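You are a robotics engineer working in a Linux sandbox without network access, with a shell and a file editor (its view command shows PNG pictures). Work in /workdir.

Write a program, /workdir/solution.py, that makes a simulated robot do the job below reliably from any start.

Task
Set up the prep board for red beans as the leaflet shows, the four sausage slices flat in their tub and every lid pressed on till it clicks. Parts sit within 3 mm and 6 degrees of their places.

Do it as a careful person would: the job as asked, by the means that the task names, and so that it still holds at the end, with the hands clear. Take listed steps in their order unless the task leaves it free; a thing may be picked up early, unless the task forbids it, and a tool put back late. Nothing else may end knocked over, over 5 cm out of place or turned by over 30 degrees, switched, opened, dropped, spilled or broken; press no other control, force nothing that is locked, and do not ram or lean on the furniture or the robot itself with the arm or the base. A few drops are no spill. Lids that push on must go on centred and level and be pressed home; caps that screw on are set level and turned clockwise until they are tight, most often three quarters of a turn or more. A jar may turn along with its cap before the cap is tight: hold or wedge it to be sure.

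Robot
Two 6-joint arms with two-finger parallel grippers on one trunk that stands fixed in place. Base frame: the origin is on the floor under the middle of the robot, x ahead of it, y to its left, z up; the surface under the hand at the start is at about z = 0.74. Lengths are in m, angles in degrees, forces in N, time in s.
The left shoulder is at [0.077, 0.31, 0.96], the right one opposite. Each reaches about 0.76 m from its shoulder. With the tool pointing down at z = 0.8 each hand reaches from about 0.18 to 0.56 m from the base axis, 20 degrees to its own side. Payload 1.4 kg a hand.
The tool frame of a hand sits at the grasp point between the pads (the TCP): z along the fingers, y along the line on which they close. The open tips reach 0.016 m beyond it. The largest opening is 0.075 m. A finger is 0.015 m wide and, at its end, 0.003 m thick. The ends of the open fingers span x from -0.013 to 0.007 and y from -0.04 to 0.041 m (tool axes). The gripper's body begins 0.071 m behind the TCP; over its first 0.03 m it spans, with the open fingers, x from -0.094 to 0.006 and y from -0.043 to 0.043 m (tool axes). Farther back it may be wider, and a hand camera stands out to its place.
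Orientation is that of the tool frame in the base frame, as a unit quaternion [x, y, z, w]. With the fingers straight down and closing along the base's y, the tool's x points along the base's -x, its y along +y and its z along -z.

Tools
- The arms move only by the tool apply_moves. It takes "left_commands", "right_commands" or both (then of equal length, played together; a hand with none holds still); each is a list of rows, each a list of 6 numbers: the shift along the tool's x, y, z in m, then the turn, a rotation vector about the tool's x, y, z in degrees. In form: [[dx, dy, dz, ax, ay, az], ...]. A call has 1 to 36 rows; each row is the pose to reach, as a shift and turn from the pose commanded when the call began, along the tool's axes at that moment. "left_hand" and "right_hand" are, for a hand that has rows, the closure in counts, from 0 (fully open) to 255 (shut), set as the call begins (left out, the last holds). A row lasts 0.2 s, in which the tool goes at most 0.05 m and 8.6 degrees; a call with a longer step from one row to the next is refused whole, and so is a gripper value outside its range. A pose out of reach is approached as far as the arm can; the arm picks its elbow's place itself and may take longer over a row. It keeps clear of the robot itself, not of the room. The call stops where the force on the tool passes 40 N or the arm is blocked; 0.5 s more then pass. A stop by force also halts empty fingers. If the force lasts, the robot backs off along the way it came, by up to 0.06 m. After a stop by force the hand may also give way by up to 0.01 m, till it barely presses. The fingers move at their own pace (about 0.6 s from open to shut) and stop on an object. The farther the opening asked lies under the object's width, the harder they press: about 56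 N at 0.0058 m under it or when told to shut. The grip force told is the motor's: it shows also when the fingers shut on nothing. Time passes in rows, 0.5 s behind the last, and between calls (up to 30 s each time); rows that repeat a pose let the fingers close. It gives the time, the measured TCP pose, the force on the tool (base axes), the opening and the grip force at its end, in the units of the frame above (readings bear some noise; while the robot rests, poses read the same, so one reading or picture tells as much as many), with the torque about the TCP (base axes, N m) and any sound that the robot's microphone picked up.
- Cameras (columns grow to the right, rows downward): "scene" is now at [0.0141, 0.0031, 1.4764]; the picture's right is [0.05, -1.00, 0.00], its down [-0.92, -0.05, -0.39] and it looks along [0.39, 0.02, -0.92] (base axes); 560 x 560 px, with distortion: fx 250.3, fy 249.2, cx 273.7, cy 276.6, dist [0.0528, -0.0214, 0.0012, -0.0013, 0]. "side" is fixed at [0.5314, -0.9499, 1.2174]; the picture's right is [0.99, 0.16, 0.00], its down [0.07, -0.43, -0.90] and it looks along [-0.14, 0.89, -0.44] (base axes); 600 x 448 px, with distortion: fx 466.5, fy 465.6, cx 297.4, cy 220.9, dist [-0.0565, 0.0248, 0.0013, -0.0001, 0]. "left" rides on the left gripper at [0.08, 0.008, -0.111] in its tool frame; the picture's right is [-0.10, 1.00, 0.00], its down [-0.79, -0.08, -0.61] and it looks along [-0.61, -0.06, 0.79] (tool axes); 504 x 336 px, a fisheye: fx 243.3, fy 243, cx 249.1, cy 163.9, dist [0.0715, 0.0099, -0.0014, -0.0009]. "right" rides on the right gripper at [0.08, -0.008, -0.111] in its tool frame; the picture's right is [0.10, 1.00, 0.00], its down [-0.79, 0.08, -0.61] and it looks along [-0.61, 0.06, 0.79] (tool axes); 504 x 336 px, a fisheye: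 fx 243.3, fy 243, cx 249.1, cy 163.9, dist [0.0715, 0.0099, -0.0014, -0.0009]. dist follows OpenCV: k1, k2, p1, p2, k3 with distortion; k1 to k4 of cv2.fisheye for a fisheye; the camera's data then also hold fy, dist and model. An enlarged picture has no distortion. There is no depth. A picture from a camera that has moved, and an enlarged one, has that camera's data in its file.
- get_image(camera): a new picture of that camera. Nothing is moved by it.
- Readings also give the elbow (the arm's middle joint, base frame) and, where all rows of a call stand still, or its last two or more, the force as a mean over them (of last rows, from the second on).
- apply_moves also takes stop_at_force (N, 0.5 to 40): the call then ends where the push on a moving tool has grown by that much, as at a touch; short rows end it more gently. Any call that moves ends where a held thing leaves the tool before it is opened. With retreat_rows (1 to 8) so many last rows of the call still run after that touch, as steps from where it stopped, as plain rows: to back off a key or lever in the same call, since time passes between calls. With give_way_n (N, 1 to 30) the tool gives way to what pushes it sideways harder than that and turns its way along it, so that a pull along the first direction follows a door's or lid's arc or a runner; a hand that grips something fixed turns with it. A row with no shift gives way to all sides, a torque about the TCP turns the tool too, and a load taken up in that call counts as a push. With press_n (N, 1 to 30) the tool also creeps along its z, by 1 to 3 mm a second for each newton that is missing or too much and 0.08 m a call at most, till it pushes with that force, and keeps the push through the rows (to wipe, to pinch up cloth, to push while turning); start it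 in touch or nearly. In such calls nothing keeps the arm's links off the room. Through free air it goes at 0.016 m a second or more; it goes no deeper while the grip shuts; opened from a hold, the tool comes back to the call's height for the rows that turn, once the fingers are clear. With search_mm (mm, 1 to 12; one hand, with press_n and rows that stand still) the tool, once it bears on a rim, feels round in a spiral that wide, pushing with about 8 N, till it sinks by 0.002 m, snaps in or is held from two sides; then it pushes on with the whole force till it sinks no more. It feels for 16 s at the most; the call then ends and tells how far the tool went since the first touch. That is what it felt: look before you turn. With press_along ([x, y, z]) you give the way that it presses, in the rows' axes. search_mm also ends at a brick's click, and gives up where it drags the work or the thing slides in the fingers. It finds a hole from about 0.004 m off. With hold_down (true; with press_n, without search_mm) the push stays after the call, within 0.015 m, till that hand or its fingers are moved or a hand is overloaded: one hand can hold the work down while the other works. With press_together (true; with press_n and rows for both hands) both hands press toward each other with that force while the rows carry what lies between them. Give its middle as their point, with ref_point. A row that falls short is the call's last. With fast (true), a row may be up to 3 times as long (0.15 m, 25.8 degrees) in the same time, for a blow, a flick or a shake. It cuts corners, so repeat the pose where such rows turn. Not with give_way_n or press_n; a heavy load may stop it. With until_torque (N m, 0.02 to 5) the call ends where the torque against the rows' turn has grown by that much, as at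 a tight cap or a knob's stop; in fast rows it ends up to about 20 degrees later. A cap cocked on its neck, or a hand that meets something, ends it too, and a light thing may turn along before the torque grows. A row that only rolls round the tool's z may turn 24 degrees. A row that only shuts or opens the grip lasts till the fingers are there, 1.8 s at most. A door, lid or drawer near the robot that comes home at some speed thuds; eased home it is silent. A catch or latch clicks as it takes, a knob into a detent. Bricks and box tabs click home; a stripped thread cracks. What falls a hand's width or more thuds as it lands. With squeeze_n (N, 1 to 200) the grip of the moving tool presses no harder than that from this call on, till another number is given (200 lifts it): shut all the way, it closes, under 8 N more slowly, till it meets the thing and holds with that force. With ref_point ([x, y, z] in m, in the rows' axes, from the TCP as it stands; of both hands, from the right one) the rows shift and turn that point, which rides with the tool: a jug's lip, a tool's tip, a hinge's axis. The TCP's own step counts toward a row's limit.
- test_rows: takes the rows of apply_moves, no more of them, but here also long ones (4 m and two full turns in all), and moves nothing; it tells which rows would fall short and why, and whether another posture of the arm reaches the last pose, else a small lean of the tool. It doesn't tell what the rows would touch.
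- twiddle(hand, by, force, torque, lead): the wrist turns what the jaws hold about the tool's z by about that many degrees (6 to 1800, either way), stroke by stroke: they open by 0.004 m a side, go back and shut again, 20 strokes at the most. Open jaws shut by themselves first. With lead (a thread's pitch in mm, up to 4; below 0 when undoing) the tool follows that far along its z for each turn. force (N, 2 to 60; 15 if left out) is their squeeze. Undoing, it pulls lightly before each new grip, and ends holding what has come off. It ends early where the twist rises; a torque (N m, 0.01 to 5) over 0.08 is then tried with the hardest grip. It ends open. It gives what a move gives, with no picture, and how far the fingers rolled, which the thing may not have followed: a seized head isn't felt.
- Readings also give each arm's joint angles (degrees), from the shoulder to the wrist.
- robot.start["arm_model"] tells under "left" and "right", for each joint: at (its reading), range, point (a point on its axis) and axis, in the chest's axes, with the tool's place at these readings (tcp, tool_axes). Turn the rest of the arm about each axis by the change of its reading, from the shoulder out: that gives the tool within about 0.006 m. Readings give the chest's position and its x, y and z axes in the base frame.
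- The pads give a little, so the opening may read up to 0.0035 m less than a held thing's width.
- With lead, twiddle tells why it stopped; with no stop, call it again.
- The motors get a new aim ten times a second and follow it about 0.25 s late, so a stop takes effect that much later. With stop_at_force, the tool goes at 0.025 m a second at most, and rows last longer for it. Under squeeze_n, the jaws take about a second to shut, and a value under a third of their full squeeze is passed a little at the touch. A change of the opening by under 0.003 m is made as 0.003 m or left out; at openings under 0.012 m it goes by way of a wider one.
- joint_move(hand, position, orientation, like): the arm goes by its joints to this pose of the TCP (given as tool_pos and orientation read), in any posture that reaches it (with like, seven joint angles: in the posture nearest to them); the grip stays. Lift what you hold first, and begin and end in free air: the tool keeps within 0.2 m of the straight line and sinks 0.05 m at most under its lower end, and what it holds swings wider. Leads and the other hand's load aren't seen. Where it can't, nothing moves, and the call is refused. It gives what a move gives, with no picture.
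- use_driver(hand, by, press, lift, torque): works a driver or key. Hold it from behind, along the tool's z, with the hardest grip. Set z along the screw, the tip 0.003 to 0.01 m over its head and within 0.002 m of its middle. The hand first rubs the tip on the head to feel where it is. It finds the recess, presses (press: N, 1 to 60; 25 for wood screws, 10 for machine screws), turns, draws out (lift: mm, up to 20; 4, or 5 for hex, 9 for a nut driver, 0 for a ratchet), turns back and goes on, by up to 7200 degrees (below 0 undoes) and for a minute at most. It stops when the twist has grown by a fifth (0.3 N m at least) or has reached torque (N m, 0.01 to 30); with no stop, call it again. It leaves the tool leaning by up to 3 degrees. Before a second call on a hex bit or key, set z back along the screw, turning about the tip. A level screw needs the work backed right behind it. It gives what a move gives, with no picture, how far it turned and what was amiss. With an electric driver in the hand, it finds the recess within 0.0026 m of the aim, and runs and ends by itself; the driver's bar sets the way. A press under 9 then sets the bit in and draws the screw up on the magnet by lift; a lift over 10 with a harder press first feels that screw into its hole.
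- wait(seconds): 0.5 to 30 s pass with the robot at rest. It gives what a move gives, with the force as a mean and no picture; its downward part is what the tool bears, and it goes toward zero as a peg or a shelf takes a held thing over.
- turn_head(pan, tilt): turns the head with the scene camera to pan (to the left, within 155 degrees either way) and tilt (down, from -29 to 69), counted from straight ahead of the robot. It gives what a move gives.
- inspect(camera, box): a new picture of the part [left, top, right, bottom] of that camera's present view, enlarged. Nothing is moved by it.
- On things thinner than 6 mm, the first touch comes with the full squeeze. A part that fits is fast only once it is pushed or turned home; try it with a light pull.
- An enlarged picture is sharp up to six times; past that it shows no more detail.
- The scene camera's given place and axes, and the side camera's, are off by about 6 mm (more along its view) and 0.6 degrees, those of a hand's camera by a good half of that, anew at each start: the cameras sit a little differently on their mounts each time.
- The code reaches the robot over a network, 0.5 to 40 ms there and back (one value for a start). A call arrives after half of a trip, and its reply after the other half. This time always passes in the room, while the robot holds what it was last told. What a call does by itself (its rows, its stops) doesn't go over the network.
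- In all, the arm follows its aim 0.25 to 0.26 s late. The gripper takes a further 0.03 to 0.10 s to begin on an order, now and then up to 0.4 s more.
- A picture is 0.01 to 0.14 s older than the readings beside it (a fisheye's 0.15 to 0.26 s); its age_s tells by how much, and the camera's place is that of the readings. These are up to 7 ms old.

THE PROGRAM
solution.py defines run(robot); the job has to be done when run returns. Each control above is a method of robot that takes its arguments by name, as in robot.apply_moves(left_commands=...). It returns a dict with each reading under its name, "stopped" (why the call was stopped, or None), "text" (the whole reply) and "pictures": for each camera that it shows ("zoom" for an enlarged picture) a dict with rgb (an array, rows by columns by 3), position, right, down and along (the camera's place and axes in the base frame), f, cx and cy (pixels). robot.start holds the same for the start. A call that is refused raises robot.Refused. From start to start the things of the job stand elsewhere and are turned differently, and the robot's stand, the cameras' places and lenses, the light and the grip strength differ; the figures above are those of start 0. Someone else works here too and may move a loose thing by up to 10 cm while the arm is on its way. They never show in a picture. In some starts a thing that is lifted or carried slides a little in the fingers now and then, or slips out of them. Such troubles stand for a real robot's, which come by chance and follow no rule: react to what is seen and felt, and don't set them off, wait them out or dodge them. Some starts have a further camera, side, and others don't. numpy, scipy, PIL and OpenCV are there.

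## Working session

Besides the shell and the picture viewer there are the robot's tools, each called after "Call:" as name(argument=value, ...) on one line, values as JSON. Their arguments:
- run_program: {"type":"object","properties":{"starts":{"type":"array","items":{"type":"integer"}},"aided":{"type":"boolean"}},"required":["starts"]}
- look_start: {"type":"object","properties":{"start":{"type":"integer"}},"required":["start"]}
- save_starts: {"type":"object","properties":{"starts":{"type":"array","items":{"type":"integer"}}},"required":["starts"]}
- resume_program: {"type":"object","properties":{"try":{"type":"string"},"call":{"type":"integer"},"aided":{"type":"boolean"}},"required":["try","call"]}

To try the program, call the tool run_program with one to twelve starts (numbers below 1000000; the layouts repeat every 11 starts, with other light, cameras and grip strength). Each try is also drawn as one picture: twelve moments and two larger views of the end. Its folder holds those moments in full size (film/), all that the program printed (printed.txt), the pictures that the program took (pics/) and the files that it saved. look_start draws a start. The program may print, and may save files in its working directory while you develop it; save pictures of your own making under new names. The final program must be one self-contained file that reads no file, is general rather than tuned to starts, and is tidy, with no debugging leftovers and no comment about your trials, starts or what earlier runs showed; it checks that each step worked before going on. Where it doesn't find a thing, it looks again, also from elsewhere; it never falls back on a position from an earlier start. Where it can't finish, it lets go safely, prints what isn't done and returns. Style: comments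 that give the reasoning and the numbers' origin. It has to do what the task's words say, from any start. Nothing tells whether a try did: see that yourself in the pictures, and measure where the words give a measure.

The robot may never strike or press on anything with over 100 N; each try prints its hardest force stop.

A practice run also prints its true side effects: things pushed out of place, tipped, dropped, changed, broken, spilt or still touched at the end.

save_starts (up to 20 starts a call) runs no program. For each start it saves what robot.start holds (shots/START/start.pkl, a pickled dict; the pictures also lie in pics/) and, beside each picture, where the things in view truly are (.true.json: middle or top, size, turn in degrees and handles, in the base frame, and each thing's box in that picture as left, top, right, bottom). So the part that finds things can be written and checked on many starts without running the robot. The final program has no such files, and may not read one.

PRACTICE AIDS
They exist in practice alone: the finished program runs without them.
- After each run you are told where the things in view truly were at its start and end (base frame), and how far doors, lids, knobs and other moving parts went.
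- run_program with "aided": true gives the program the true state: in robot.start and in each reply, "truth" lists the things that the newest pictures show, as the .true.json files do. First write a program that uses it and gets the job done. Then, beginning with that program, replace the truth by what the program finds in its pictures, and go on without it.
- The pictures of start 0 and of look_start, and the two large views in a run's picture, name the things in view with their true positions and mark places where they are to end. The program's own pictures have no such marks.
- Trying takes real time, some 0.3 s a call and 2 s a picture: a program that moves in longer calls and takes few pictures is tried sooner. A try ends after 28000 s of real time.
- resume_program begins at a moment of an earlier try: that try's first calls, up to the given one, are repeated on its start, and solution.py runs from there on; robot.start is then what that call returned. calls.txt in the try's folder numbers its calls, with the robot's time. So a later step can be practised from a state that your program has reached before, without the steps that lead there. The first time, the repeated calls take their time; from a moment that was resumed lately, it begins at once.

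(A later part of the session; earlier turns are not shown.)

View /workdir/pics/c1.png

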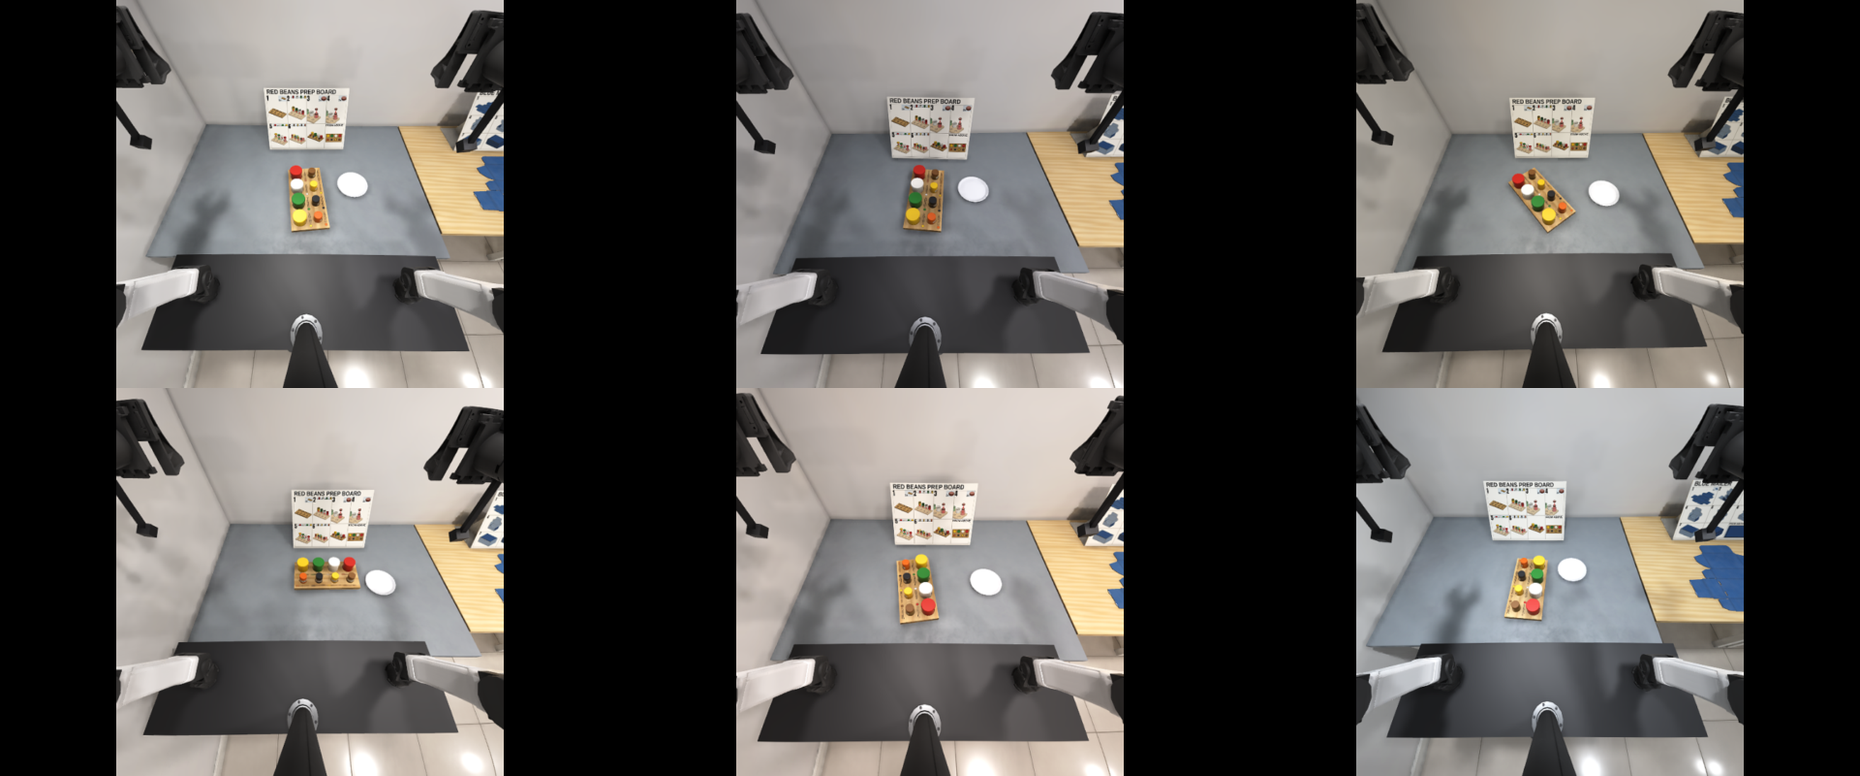

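View /workdir/pics/c2.png

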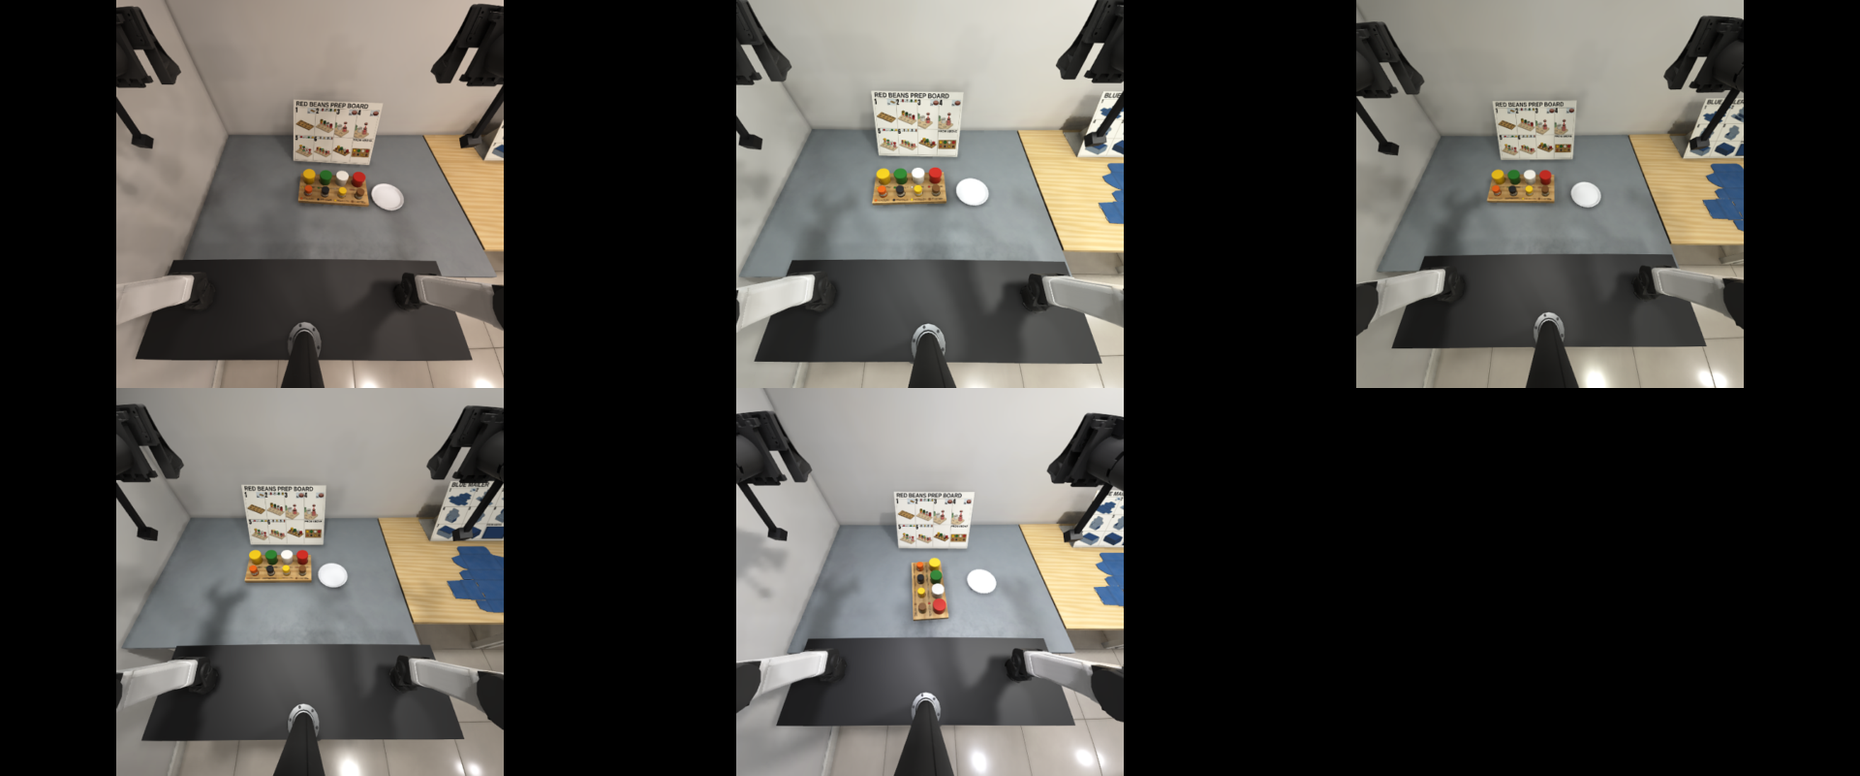

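```bash
cd /workdir; ls; ls dev src; wc -l src/*; grep -n -i "slice" solution.py | head -120
```

```text
dev
k0.py
pics
runs
shots
solution.py
src
src_bak1
src_bak2
src_bak3
src_bak4
src_bak5
src_bak6
start0
dev:
a.out
a1.py
a10.py
a11.py
a12.py
a13.py
a14.py
a15.py
a16.py
a17.py
a18.py
a19.py
a2.py
a20.py
a21.py
a22.py
a23.py
a24.py
a25.py
a26.py
a27.py
a28.py
a3.py
a4.py
a5.py
a6.py
a7.py
a8.py
a9.py
b.out
b1.py
b2.py
b3.py
b4.pkl
b4.py
b5.py
b6.py
b7.py
base0.py
c.out
c1.py
c2.py
c3.py
c4.py
cal3.pkl
d.out
ds.sh
e1.py
e2.py
e3.py
e4.py
e5.py
e6.py
e7.py
ed.py
ex.pkl
f1.py
f1a.out
f1b.out
final_041.py
final_046.py
fs.sh
held.pkl
hooks.py
k0.out
k1.out
k1.py
k2.py
k2a.out
k2b.out
k3.py
k3a.out
k4.py
k7.txt
km4.txt
l1.py
l2.py
l3.py
l4.py
l5.py
l6.py
l7.py
l8.py
lay.pkl
lay0.pkl
lib.py
mk.sh
mont.py
o0.txt
o1.txt
rect.npy
rep.py
rng.sh
sm.py
t1.out
t1.py
t2.py
t3.pkl
t3.py
tidy.py
x0.py
x1.py
x10.py
x11.py
x12.py
x13.py
x14.py
x2.py
x3.py
x4.py
x5.py
x6.py
x7.py
x8.py
x9.py

src:
s1_geom.py
s2_vision.py
s3_arm.py
s4_find.py
s5_plan.py
s6_hand.py
s7_job.py
   117 src/s1_geom.py
   543 src/s2_vision.py
   210 src/s3_arm.py
   446 src/s4_find.py
   556 src/s5_plan.py
   300 src/s6_hand.py
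   508 src/s7_job.py
  2680 total
2:recesses, the sausage slices into the red tub, the lids on, then the jars.
256:    'lid': (0.0301, 0.014, 0.0012), 'slice': (0.0188, 0.012, 0.0012),
282:        return 'sausage slice' if self.kind == 'slice' else f'{self.colour} {self.kind}'
393:            if self.kind == 'slice':
489:            if thing.kind == 'slice':
542:        pick = slice(None, None, len(self.pixels) // 400 + 1)
640:            rows, sign = (slice(None), -1) if i == 0 else (trace.owner == i - 1, 1)
641:            block = slice(6 * i, 6 * i + 6)
788:    OFFSET, FLEX, BASE, REST = slice(0, 6), slice(6, 10), slice(10, 15), slice(15, 21)
1069:    tones = tones_at(line(model.pose.p, model.top, 2, 0.1), slice(None))
1132:    if part.kind == 'slice':
1148:        enter, leave = front.crossing(crown[None], unit(eye - crown)[None], -0.008 * (front.kind == 'slice'))
1162:        self.slices = [Part('slice', 'meat', None) for _ in range(4)]
1169:        return [self.plate] + self.tubs + self.jars + self.lids + self.slices
1188:        return self.tubs[-1] if part.kind == 'slice' else None
1213:            elif part.kind == 'slice':
1240:        covered = [part if part.kind == 'slice' else self.host(part) for part in self.placed]
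1252:        floors += [(part.top, part.radius) for part in self.placed if part.kind != 'slice']
1274:                found = find_parts(view, table, like, places, self.things, ways, 6 if like.kind == 'slice' else 3)
1455:# How far under a part's top the fingertips take it. A slice's lower half stays
1457:GRASP_DEPTH = {'tub': 0.02, 'jar': 0.02, 'lid': 0.01, 'slice': 0.0075}
1757:            for spot in itertools.islice(spread_out(spots[np.abs(distances - distance) < 0.015], 0.1), 2):
1806:    if part.kind not in ('lid', 'slice') or distance < beyond:
2070:        # A slice dents from about 7 N on, and the first touch passes the squeeze that is asked for.
2073:            self.grip(0, 7, squeeze_n=2 if part.kind == 'slice' else 15)
2083:        if width - (0.012 if part.kind == 'slice' and width > part.height else 0.005) < self.opening < width + 0.005:
2179:# Enough for the fingertips to carry a part along on the table, and short of denting a slice.
2180:DRAG_FORCE = {'lid': 5, 'slice': 3.3}
2311:        room = Room(scene, [part, scene.host(part)] + scene.slices)
2332:        return self.examine(part)[1] > (0.35 if part.kind == 'slice' else 0.25)
2514:        {'tub': self.seat, 'jar': self.seat, 'slice': self.fill_in, 'lid': self.put_on}[part.kind](move.put)
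2517:        # Only four slices that all lie flat bring the last one to just under the tub's rim.
2518:        if part.kind == 'slice' and all(map(scene.is_done, scene.slices)) and not self.confirm(part):
2520:            raise Trouble('the last slice does not lie flat on the other three')
2599:        for parts in (scene.tubs, scene.slices, scene.lids, scene.jars):
2666:        for part in scene.tubs + scene.slices + scene.lids + scene.jars:
```

```bash
cd /workdir; ls start0 start0/pics; cat start0/pics/000_scene.true.json 2>/dev/null | head -c 5000; ls shots | head -40; ls runs | sed 's/_start.*//' | sort | uniq -c
```

```text
start0:
pics

start0/pics:
000_left.json
000_left.png
000_right.json
000_right.png
000_scene.json
000_scene.png
000_side.json
000_side.png
0
1
10
11
12
13
14
15
16
17
18
19
2
3
4
5
6
7
8
9
      1 002
      1 003
      1 004
      1 005
     11 006
      1 007
      1 008
      1 009
      1 010
      1 011
      1 012
      1 013
      1 014
      2 015
      1 016
      2 017
      2 018
      1 019
      1 020
      1 021
      1 022
      4 023
      1 024
      1 025
      1 026
      1 027
      5 028
      8 029
      1 030
      1 031
      6 032
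      1 033
      1 034
      3 035
      2 036
      4 037
      6 038
      3 039
     11 040
     11 041
      1 042
      1 043
      1 044
      2 045
     11 046
```

View /workdir/runs/046_start20006/film.png

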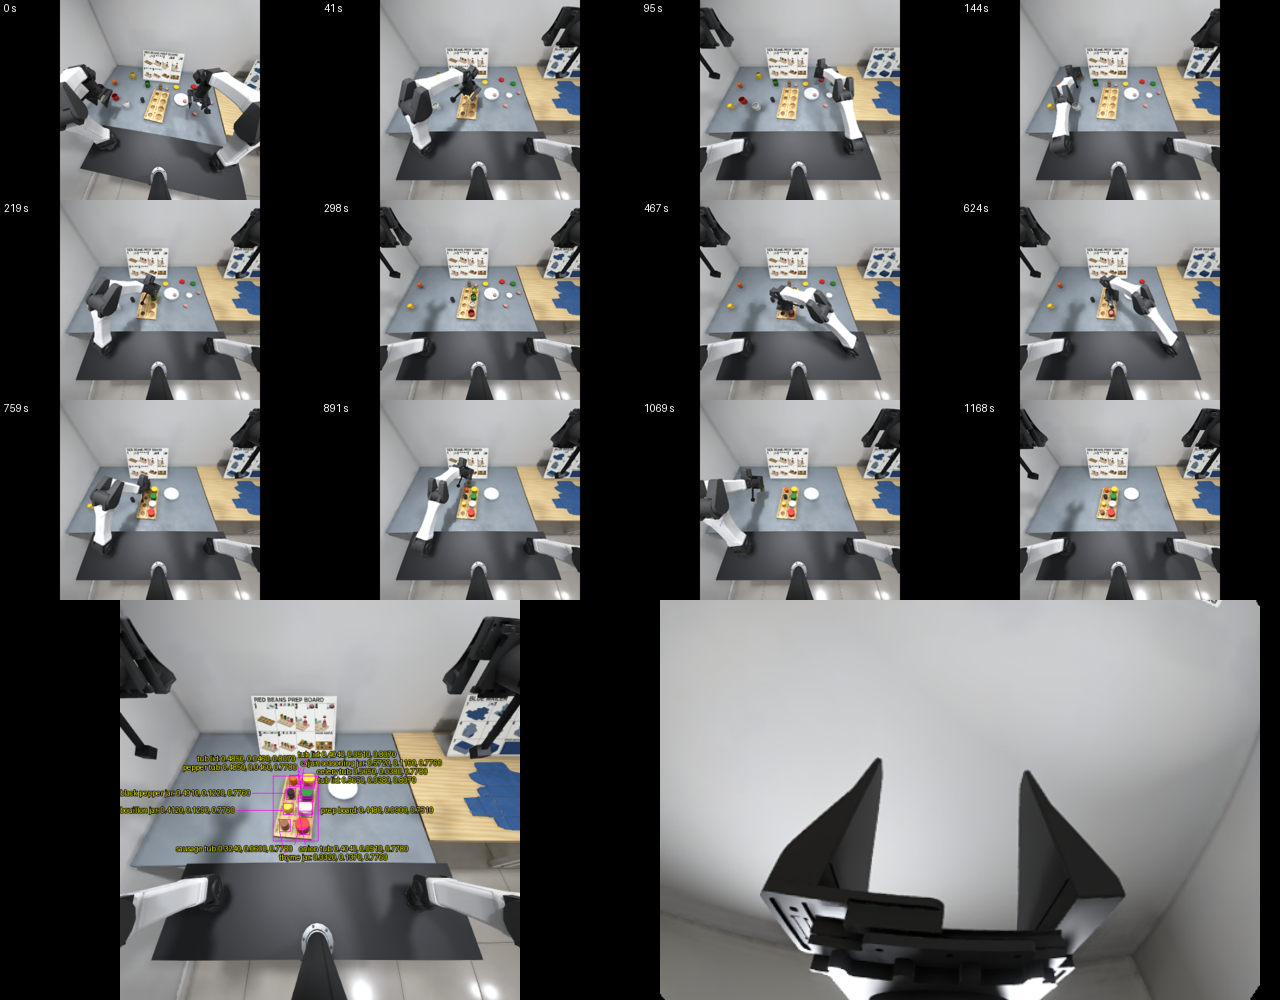

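```bash
cd /workdir; cat src/s7_job.py
```

```text
# ---------------------------------------------------------------------------
# The job
# ---------------------------------------------------------------------------

# Push fits take up to about 25 N; the robot stops by itself at 40 N.
LID_FORCE = 32
# Enough for the fingertips to carry a part along on the table, and short of denting a slice.
DRAG_FORCE = {'lid': 5, 'slice': 3.3}
# If all goes well, a part takes up to four moves: two stopovers, placing and pressing.
MOST_MOVES, MOST_MENDS, MOST_DRAGS, MOST_SETBACKS = 20, 20, 4, 30


class Job:

    def __init__(self, robot):
        self.robot = robot
        self.scene = Scene()
        self.hands = [Hand(robot, side) for side in SIDES]
        self.out = None  # the hand that is over the table
        self.stance = None  # the last one that it took up
        self.eye = None  # the head camera's true pose
        # A fit to a picture that shows nothing of its things fails with a ValueError.
        self.troubles = (Trouble, robot.Refused, ValueError)
        self.moves, self.mends, self.drags, self.rescues, self.presses = (collections.Counter() for _ in range(5))

    # --- Getting about -----------------------------------------------------

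    def travel(self, hand, goal, opening=None):
        """Brings a hand above goal, the other one out of its way first."""
        if self.out not in (None, hand):
            self.park()
        self.out = hand
        route = plan_route(hand, goal, Room(self.scene, [hand.held]))
        if not route:
            raise Trouble(f'the {hand.side} hand has no free way to {goal.p.round(3)}')
        here = hand.pose
        height = route[0].p[2] - here.p[2]
        if height > 0.002:
            # Slowly out of the narrow first, and the fingers move only once they are clear.
            hand.follow([here.shifted(UP * min(rise, height)) for rise in (0.004, 0.01, 0.02, 0.04)] + route[:1],
                        rest=0)
        hand.arrive(route[1:], opening)

    def park(self):
        if self.out:
            self.travel(self.out, parked(self.out.side))
            self.out = None

    # --- Looking -----------------------------------------------------------

    def head_view(self):
        """The head's whole picture, and a sharper one of the table made of three enlargements."""
        robot = self.robot
        whole = View(robot.get_image(camera='scene')['pictures']['scene'], self.eye)
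        pictures = []
        for y in (0.41, 0, -0.41):
            corners = whole.project(np.array([(x, y + dy, z) for x, z in ((0.22, TABLE_Z), (0.83, 0.8))
                                              for dy in (-0.27, 0.27)]))
            box = np.r_[np.maximum(corners.min(0), 0), np.minimum(corners.max(0), whole.size)]
            pictures.append(robot.inspect(camera='scene', box=[int(v) for v in box])['pictures']['zoom'])
        return whole, stitch(pictures, self.eye)

    def first_survey(self):
        scene = self.scene
        for hand in self.hands:
            hand.send(joint_sweep(hand.side, hand.reading, parked(hand.side)), FULL_OPENING)
        for pan, tilt in ((0, 58), (0, 50), (10, 62), (-10, 62)):
            self.robot.turn_head(pan=pan, tilt=tilt)
            self.robot.wait(seconds=0.5)
            whole, view = self.head_view()
            table = table_tone(view)
            # The head camera's stated pose is worst along its line of sight.
            scene.board = find_board(view, table, spread((0.006, 0.006, 0.012), 0.5 * DEG))
            if scene.board:
                self.eye = whole.pose = view.pose
                scene.leaflet, scene.wall = find_leaflet(view, table), find_wall(whole)
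                return scene.search(view, tidy=True)
        raise Trouble('the prep board is not to be seen')

    def survey(self, least=CLEAR_FIND):
        self.park()
        _, view = self.head_view()
        for part in self.scene.review(view):
            # Among the others on the board the head may miss it, so a hand looks closer.
            if part not in self.scene.placed or not self.confirm(part):
                self.scene.forget(part)
        self.scene.search(view, least=least)

    def stand_over(self, hand, azimuth, distance, z, turn, tilt):
        """Brings the hand over the table and returns the point under it. Angles count toward its own side."""
        mirror = SIDES[hand.side] * DEG
        point = arm_base(hand.side) * (1, 1, 0) + rot_z(azimuth * mirror) @ (distance, 0, z)
        self.travel(hand, Pose(point, tool_axes((azimuth + turn) * mirror, tilt * DEG)), FULL_OPENING)
        return np.r_[point[:2], TABLE_Z]

    def calibrate(self, hand):
        """Three views from unlike postures tell the joints' errors apart."""
        for posture in ((-35, 0.40, 0.93, 0, 15), (-30, 0.42, 0.90, 40, 10), (-15, 0.48, 0.90, -25, 35)):
            point = self.stand_over(hand, *posture)
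            hand.see_fingers(hand.picture(hand.pose.p, 100))
            hand.place_view(hand.picture(), self.scene, point, 8)

    def seek(self, part):
        """Looks for a part with the head, then with the hands, which see behind things."""
        self.survey(least=0.15)
        for turn, hand, azimuth in itertools.product((0, -40, 40), self.hands, (-40, -15, 10)):
            if part.pose is not None:
                return
            point = self.stand_over(hand, azimuth, 0.38, 0.97, turn, 20)
            view = hand.picture()
            hand.place_view(view, self.scene, point, 8)
            self.scene.search(view)

    def look(self, hand, target, point, half=140):
        """Takes a picture round a point, where the target has to be unless it is hidden, and learns from it."""
        for boldness in (5, 10, 10):
            view = hand.picture(point, half) if half else hand.picture()
            fit = hand.place_view(view, self.scene, point, boldness)
            there = target is None or fit and (fit.support[target] > 0.3 or fit.seen[target] < 0.12)
            jar, support = target, fit and target and fit.support[target] * (fit.seen[target] > 0.3)
            if hand.held:
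                jar, support = hand.held, hand.see_held(view, self.scene)
            if support and support > 0.55 and jar.kind == 'jar' and not (jar.fallen or hand.suspected):
                read_label(view, jar, self.scene.things)
            if there and not hand.suspected:
                break
            # From a little higher there are other things in front and behind.
            hand.follow([hand.pose.shifted(UP * 0.02)], rest=5)
        hand.suspected = None
        if not there:
            raise Trouble(f'the {target} is not where it was')
        return view

    def examine(self, part):
        """Brings an empty hand over a part that is in its place, and fits the part to its view.

        Returns the stance, with the fingertips on the part, and the share of its outline that agrees."""
        scene = self.scene
        room = Room(scene, [part, scene.host(part)] + scene.slices)
        options = by_cost(Stance(hand, Hold(part, tilt, 0.0, 0.0), part.pose.p, room, -2 * part.radius)
                          for hand in self.hands for tilt in TILTS if tilt > 0)
        if not options:
            raise Trouble(f'no hand gets at the {part}')
        stance = self.stance = min(options, key=lambda option: option.cost + 0.3 * (option.hand is not self.out))
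        self.travel(stance.hand, stance.tool(part.pose.p).shifted(UP * 0.035), FULL_OPENING)
        view = self.look(stance.hand, scene.board, part.top)
        poses, doubt = [part.pose], part.doubt
        if part.kind == 'lid' and part not in scene.clicked:
            # Set on over 3 mm off, a lid rides on the rim with one side, and leans 12 degrees to the other.
            poses += [part.pose.nudged(np.r_[0.004 * low + 0.002 * UP, 12 * DEG * axis]) for low, axis in zip(*ring(8))]
            doubt = spread(0.0012, (1.5 * DEG, 1.5 * DEG, 0))
        fits = []
        for part.pose in poses:
            fits.append((Fit(view, {part: doubt}, scene.things, FIXED, 0).support[part], part.pose))
        support, part.pose = max(fits, key=lambda pair: pair[0] - 0.3 * pair[1].lean)
        return stance, support

    def confirm(self, part):
        """Whether a part is in its place. Shadows and its neighbours may spoil much of its outline."""
        return self.examine(part)[1] > (0.35 if part.kind == 'slice' else 0.25)

    def inspect(self, part):
        """Makes out how a part lies that has been dropped or has given trouble."""
        scene, near = self.scene, part.middle
        # Along its axis, the camera sees one of its ends.
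        along = np.abs(np.cos(HEADINGS - direction(part.pose.R[:, 2]))) * math.sin(part.pose.lean)
        stance = plan_look(self.hands, scene, part, 2 * along)
        part.unsure = False
        if not stance:
            return
        stance.blame()
        self.travel(stance.hand, stance.tool(part.spot), FULL_OPENING)
        scene.forget(part)
        self.look(stance.hand, None, near, 0)
        if not scene.make_out(self.look(stance.hand, None, near), part, near):
            part.pose, part.unsure = None, True
            part.mirages.append(near)

    def find_label(self, jar):
        """Looks at a jar from where an end of its label is likeliest to show, till it has been seen.

        Returns whether that could be done."""
        while not jar.label_known:
            chance = np.mean([shows_label_end(direction(jar.pose.R @ middle)) for middle in jar.label_middles()], 0)
            for heading in jar.label_looks:
                chance[np.abs(wrap(HEADINGS - heading)) < 25 * DEG] = 0
            stance = plan_look(self.hands, self.scene, jar, np.where(chance > 0.2, 3 * chance, -math.inf))
            if not stance:
                return False
            jar.label_looks.append(stance.heading)
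            self.travel(stance.hand, stance.tool(jar.spot), FULL_OPENING)
            self.look(stance.hand, jar, jar.middle, 0)
            self.look(stance.hand, jar, jar.middle, 70)
        return True

    # --- Handling ----------------------------------------------------------

    def take(self, stance):
        hand, hold, part = stance.hand, stance.hold, stance.hold.part
        self.stance = stance
        self.travel(hand, hold.grasp(stance.heading), stance.opening)
        for half in (0, 140, 140, 140):
            self.look(hand, part, part.middle, half)
            hover = hold.grasp(stance.heading).shifted(UP * (hold.depth + 0.012))
            if half and norm(hover.p - hand.pose.p) < 0.005:
                break
            hand.settle(hover, 0.003, rest=3)
        grasp = hold.grasp(stance.heading)
        hand.settle(grasp.shifted(UP * (hold.depth + 0.005)), 0.0018)
        if hand.settle(grasp, 0.0015, 0.005, stop_at_force=8) > min(0.009, 0.45 * hold.depth):
            raise Trouble(f'the fingers did not get down round the {part}')
        if not hand.close_on(part, hold.width):
            hand.grip(stance.opening)
            raise Trouble(f'the fingers did not close on the {part}')

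    def line_up(self, hand, target, aim, height):
        """Brings the hand to this height over the pose aim(), which pictures of the target refine."""
        self.travel(hand, aim())
        self.look(hand, target, aim().world(hand.in_hand.p), 0)
        for _ in range(3):
            hand.settle(aim().shifted(UP * (height + 0.006)), 0.003, rest=3)
            self.look(hand, target, aim().world(hand.in_hand.p))
            miss = hand.held.pose.step_to(aim() @ hand.in_hand)
            if norm(miss[:2]) < 0.004 and norm(miss[3:5]) < 2.5 * DEG:
                break
        hand.settle(aim().shifted(UP * height), 0.0009, CREEP)
        return aim()

    def let_go(self, stance):
        hand, part = stance.hand, stance.hand.held
        if hand.has_lost_hold():
            raise Trouble(f'the {part} has left the fingers')
        hand.grip(stance.opening)
        part.pose, hand.held = hand.pose @ hand.in_hand, None
        # Each grasp turns a jar by a degree or two.
        part.doubt_label(0.1)

    def set_down(self, stance):
        hand, part = stance.hand, stance.hand.held
        self.travel(hand, hand.carrying(stance, stance.spot))
        self.look(hand, None, stance.spot, 0)
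        down = hand.carrying(stance, stance.spot)
        hand.settle(down.shifted(UP * 0.012), 0.002)
        hand.lower(down, 5)
        self.let_go(stance)
        part.pose = part.resting(np.r_[part.spot[:2], TABLE_Z], part.pose.R)
        part.doubt, part.unsure = on_table(0.003), isinstance(stance.hold, Clasp)

    def seat(self, stance):
        hand, part, scene = stance.hand, stance.hand.held, self.scene
        planned = stance.heading

        def aim():
            if self.minds_label(part):
                axes = hand.carrying(stance, stance.spot).R @ hand.in_hand.R
                stance.heading += scene.label_turn(part, axes)
                if abs(stance.heading - planned) > 15 * DEG:
                    raise Trouble(f'the label of the {part} is not where it was thought to be')
            return hand.carrying(stance, scene.board.seat(part))

        for _ in range(3):
            if hand.lower(self.line_up(hand, scene.board, aim, Board.DEPTH + 0.004), 8) < Board.DEPTH / 2:
                return self.let_go(stance)
        raise Trouble(f'the {part} does not go into its recess')

    def fill_in(self, stance):
        hand = stance.hand
        tub = self.scene.host(hand.held)
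        down = self.line_up(hand, tub, lambda: hand.carrying(stance, tub.top), 0.005)
        # Opened inside the tub's mouth, the fingertips would take hold of it.
        tips = down.world([(x, y, TIP) for x in (-0.0045, 0.007) for y in (-0.02, 0.02)])[:, 2].min()
        hand.settle(down.shifted(UP * (tub.top[2] + 0.0045 - tips)), 0.0009, CREEP)
        self.let_go(stance)
        if hand.opening < stance.opening - 0.002:
            hand.grip(hand.opening - 0.006)

    def put_on(self, stance):
        hand, lid, scene = stance.hand, stance.hand.held, self.scene
        clicks = hand.clicks
        down = self.line_up(hand, scene.host(lid), lambda: hand.carrying(stance, scene.goal(lid)), LID_RESTING + 0.003)
        hand.lower(down, 6)
        self.let_go(stance)
        self.presses[lid] = 0
        if hand.clicks > clicks:
            scene.clicked.append(lid)

    def press_home(self, lid):
        """Presses on the lid's middle with the shut fingertips; held by its rim, it would slip first."""
        scene = self.scene
        self.presses[lid] += 1
        tries = self.presses[lid]
        stance, support = self.examine(lid)
        if support < 0.35 and tries == 1:
            raise Trouble(f'the {lid} is not to be seen on its tub')
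        askew = lid.pose.lean > 5 * DEG
        if tries > (2 if askew else 3):
            # It is taken off and put on anew.
            scene.placed.remove(lid)
            lid.doubt = spread(0.002, (2 * DEG, 2 * DEG, 0))
            return
        hand, clicks = stance.hand, stance.hand.clicks
        touch, top = stance.tool(scene.goal(lid)), stance.tool(lid.pose.p)
        hand.grip(0, squeeze_n=40)
        hand.settle(touch.shifted(UP * 0.01), 0.0015)
        try:
            if askew:
                # Drawn toward its high side, it drops over the rim.
                high = -unit(lid.pose.R[:, 2] * (1, 1, 0))
                hand.stroke([top] + [top.shifted(0.012 * rot_z(veer * DEG) @ high) for veer in (0, 50, -50)], 4)
                if tries == 1:
                    return  # It is looked at again before it is pressed.
            elif tries > 1:
                hand.stroke([touch] + [touch.shifted(0.012 * radial) for radial in ring(8)[0]] + [touch], 2.5)
            hand.press(touch, LID_FORCE)
        finally:
            if hand.clicks > clicks:
                scene.clicked.append(lid)
            scene.anchor()
        if lid not in scene.clicked:
            raise Trouble(f'the {lid} has not clicked')

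    def draw_in(self, drag, part):
        hand = drag.hand
        self.drags[part] += 1
        self.travel(hand, drag.tool(part.pose.p, part.height), FULL_OPENING)
        self.look(hand, part, part.middle)
        hand.grip(0, squeeze_n=40)
        on = drag.tool(part.pose.p, part.height)
        hand.settle(on.shifted(UP * 0.012), 0.002)
        hand.stroke([on.shifted(drag.pull * share) for share in np.linspace(0, 1, 6)],
                    DRAG_FORCE[part.kind] + 0.4 * self.drags[part])
        part.pose = None
        self.survey()

    # --- The order of things -----------------------------------------------

    def carry(self, move):
        scene, part = self.scene, move.pick.hold.part
        self.take(move.pick)
        if not move.put.for_good:
            return self.set_down(move.put)
        {'tub': self.seat, 'jar': self.seat, 'slice': self.fill_in, 'lid': self.put_on}[part.kind](move.put)
        scene.placed.append(part)
        scene.anchor()
        # Only four slices that all lie flat bring the last one to just under the tub's rim.
        if part.kind == 'slice' and all(map(scene.is_done, scene.slices)) and not self.confirm(part):
            scene.forget(part)
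            raise Trouble('the last slice does not lie flat on the other three')
        # Of the 6 degrees allowed, 1.5 are left for the error of the look.
        if self.minds_label(part) and self.find_label(part) and abs(scene.label_turn(part, part.pose.R)) > 4.5 * DEG:
            scene.placed.remove(part)
            print(f'The label of the {part} is askew.')

    def minds_label(self, part):
        """A jar is to show its label as on the leaflet. If that fails again and again, it goes in as it is."""
        return part.kind == 'jar' and self.moves[part] < MOST_MOVES - 6

    def tidy_up(self):
        """Makes one move for a part that is not ready to be taken; returns whether there was one."""
        scene, hands = self.scene, self.hands
        for part in (part for part in scene.loose if self.mends[part] < MOST_MENDS):
            room, action = Room(scene, [part]), None
            if part.unsure:
                action = functools.partial(self.inspect, part)
            elif part.astray:
                move = (plan_righting(hands, scene, part) if part.fallen
                        else plan_fetch(stances(hands, part, part.pose.p, room), room, part))
                action = move and functools.partial(self.carry, move)
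            if not action and not part.fallen:
                # From 0.68 m on, a grasp needs a straight elbow, or the camera nearly on the
                # table. Such parts are drawn in first, while little stands in the arm's way.
                drag = self.drags[part] < MOST_DRAGS and plan_drag(hands, scene, part, 0.68)
                action = drag and functools.partial(self.draw_in, drag, part)
            if action:
                self.mends[part] += 1
                action()
                return True
        return False

    def bring_on(self, part):
        """Makes one move that brings a part nearer to its place; returns whether there was one."""
        scene, hands = self.scene, self.hands
        if not self.minds_label(part):
            move = plan_move(hands, scene, part)
        elif self.find_label(part):
            move = plan_move(hands, scene, part, scene.label_turn(part, part.pose.R))
        else:
            room = Room(scene, [part])
            move = plan_fetch(stances(hands, part, part.pose.p, room), room, part)
        if move and move.put.for_good and self.rescues[part] < 3:
            rescue = plan_rescue(hands, scene, part)
            self.rescues[part] += bool(rescue)
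            move = rescue or move
        drag = not move and self.drags[part] < MOST_DRAGS and plan_drag(hands, scene, part, 0.6)
        if move:
            self.carry(move)
        elif drag:
            self.draw_in(drag, part)
        return bool(move or drag)

    def advance(self, todo):
        """Makes one move that brings one of these parts on."""
        for part in todo:
            if part in self.scene.placed:
                self.moves[part] += 1
                return self.press_home(part)
        if self.tidy_up():
            return
        for part in (part for part in todo if part.pose is not None and not part.fallen):
            self.moves[part] += 1
            if self.bring_on(part):
                return
            self.moves[part] -= 1
        part = todo[0]
        self.moves[part] += 3
        if part.pose is None:
            return self.seek(part)
        clearing = plan_clearing(self.hands, self.scene, part)
        if not clearing:
            part.unsure = True
            raise Trouble(f'there is no way to bring the {part} to its place')
        self.carry(clearing)

    def pending(self):
        """What is left to do of the first unfinished step of the leaflet."""
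        scene = self.scene
        for parts in (scene.tubs, scene.slices, scene.lids, scene.jars):
            todo = [part for part in parts if not scene.is_done(part) and self.moves[part] < MOST_MOVES
                    and scene.host(part) in scene.placed + [None]]
            if todo:
                # The hand reaches over the nearer places, so the farthest is filled first.
                return sorted(todo, key=lambda part: -min(bearing(side, scene.goal(part))[1] for side in SIDES))
        return []

    def free_hand(self):
        """Sets down on a free place whatever the hand still holds."""
        hand = self.out
        if not hand or not hand.held:
            return
        part = hand.held
        hand.send([])
        if hand.has_lost_hold():
            hand.held, part.pose = None, None
            return
        room = Room(self.scene, [part])
        spots = free_spots(room, part)
        hold = self.stance.hold
        least = hold.cost + part.mishaps[hand.side, hold.tilt]
        # The nearest place at which the hand has ease; failing that, the nearest at all.
        for most, spot in itertools.product((least + 1, math.inf), spots[np.argsort(norm(spots - hand.pose.p))]):
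            stance = Stance(hand, hold, spot, room)
            if stance.cost < most and plan_route(hand, hand.carrying(stance, spot), room):
                return self.set_down(stance)
        raise Trouble(f'there is no place to set the {part} down')

    def work(self):
        """Does the job, as far as it can be done."""
        self.first_survey()
        # The head checks on everything after each step of the leaflet, and after any trouble.
        step, setbacks, fresh = 'tub', 0, list(self.hands)
        while setbacks < MOST_SETBACKS:
            try:
                if fresh:
                    self.calibrate(fresh.pop())
                    continue
                self.free_hand()
                todo = self.pending()
                if not todo or todo[0].kind != step:
                    self.survey()
                    todo = self.pending()
                    if not todo:
                        return
                    step = todo[0].kind
                self.advance(todo)
            except self.troubles as trouble:
                print(f'Trouble: {trouble}.')
                step, setbacks = None, setbacks + 1
                if self.stance:
                    self.stance.blame()
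                    part = self.stance.hold.part
                    part.unsure = part not in self.scene.placed

    def withdraw(self):
        """Leaves the hands empty and clear of everything."""
        for _ in range(3):
            try:
                self.free_hand()
                return self.park()
            except self.troubles as trouble:
                print(f'Trouble: {trouble}.')

    def report(self):
        scene = self.scene
        for part in scene.tubs + scene.slices + scene.lids + scene.jars:
            if not scene.is_done(part):
                lack = 'has not clicked' if part in scene.placed else 'is not in its place'
                print(f'Not done: the {part} {lack}.')


def run(robot):
    job = Job(robot)
    try:
        job.work()
    except job.troubles as trouble:
        print(f'Giving up: {trouble}.')
    finally:
        job.withdraw()
        job.report()
```

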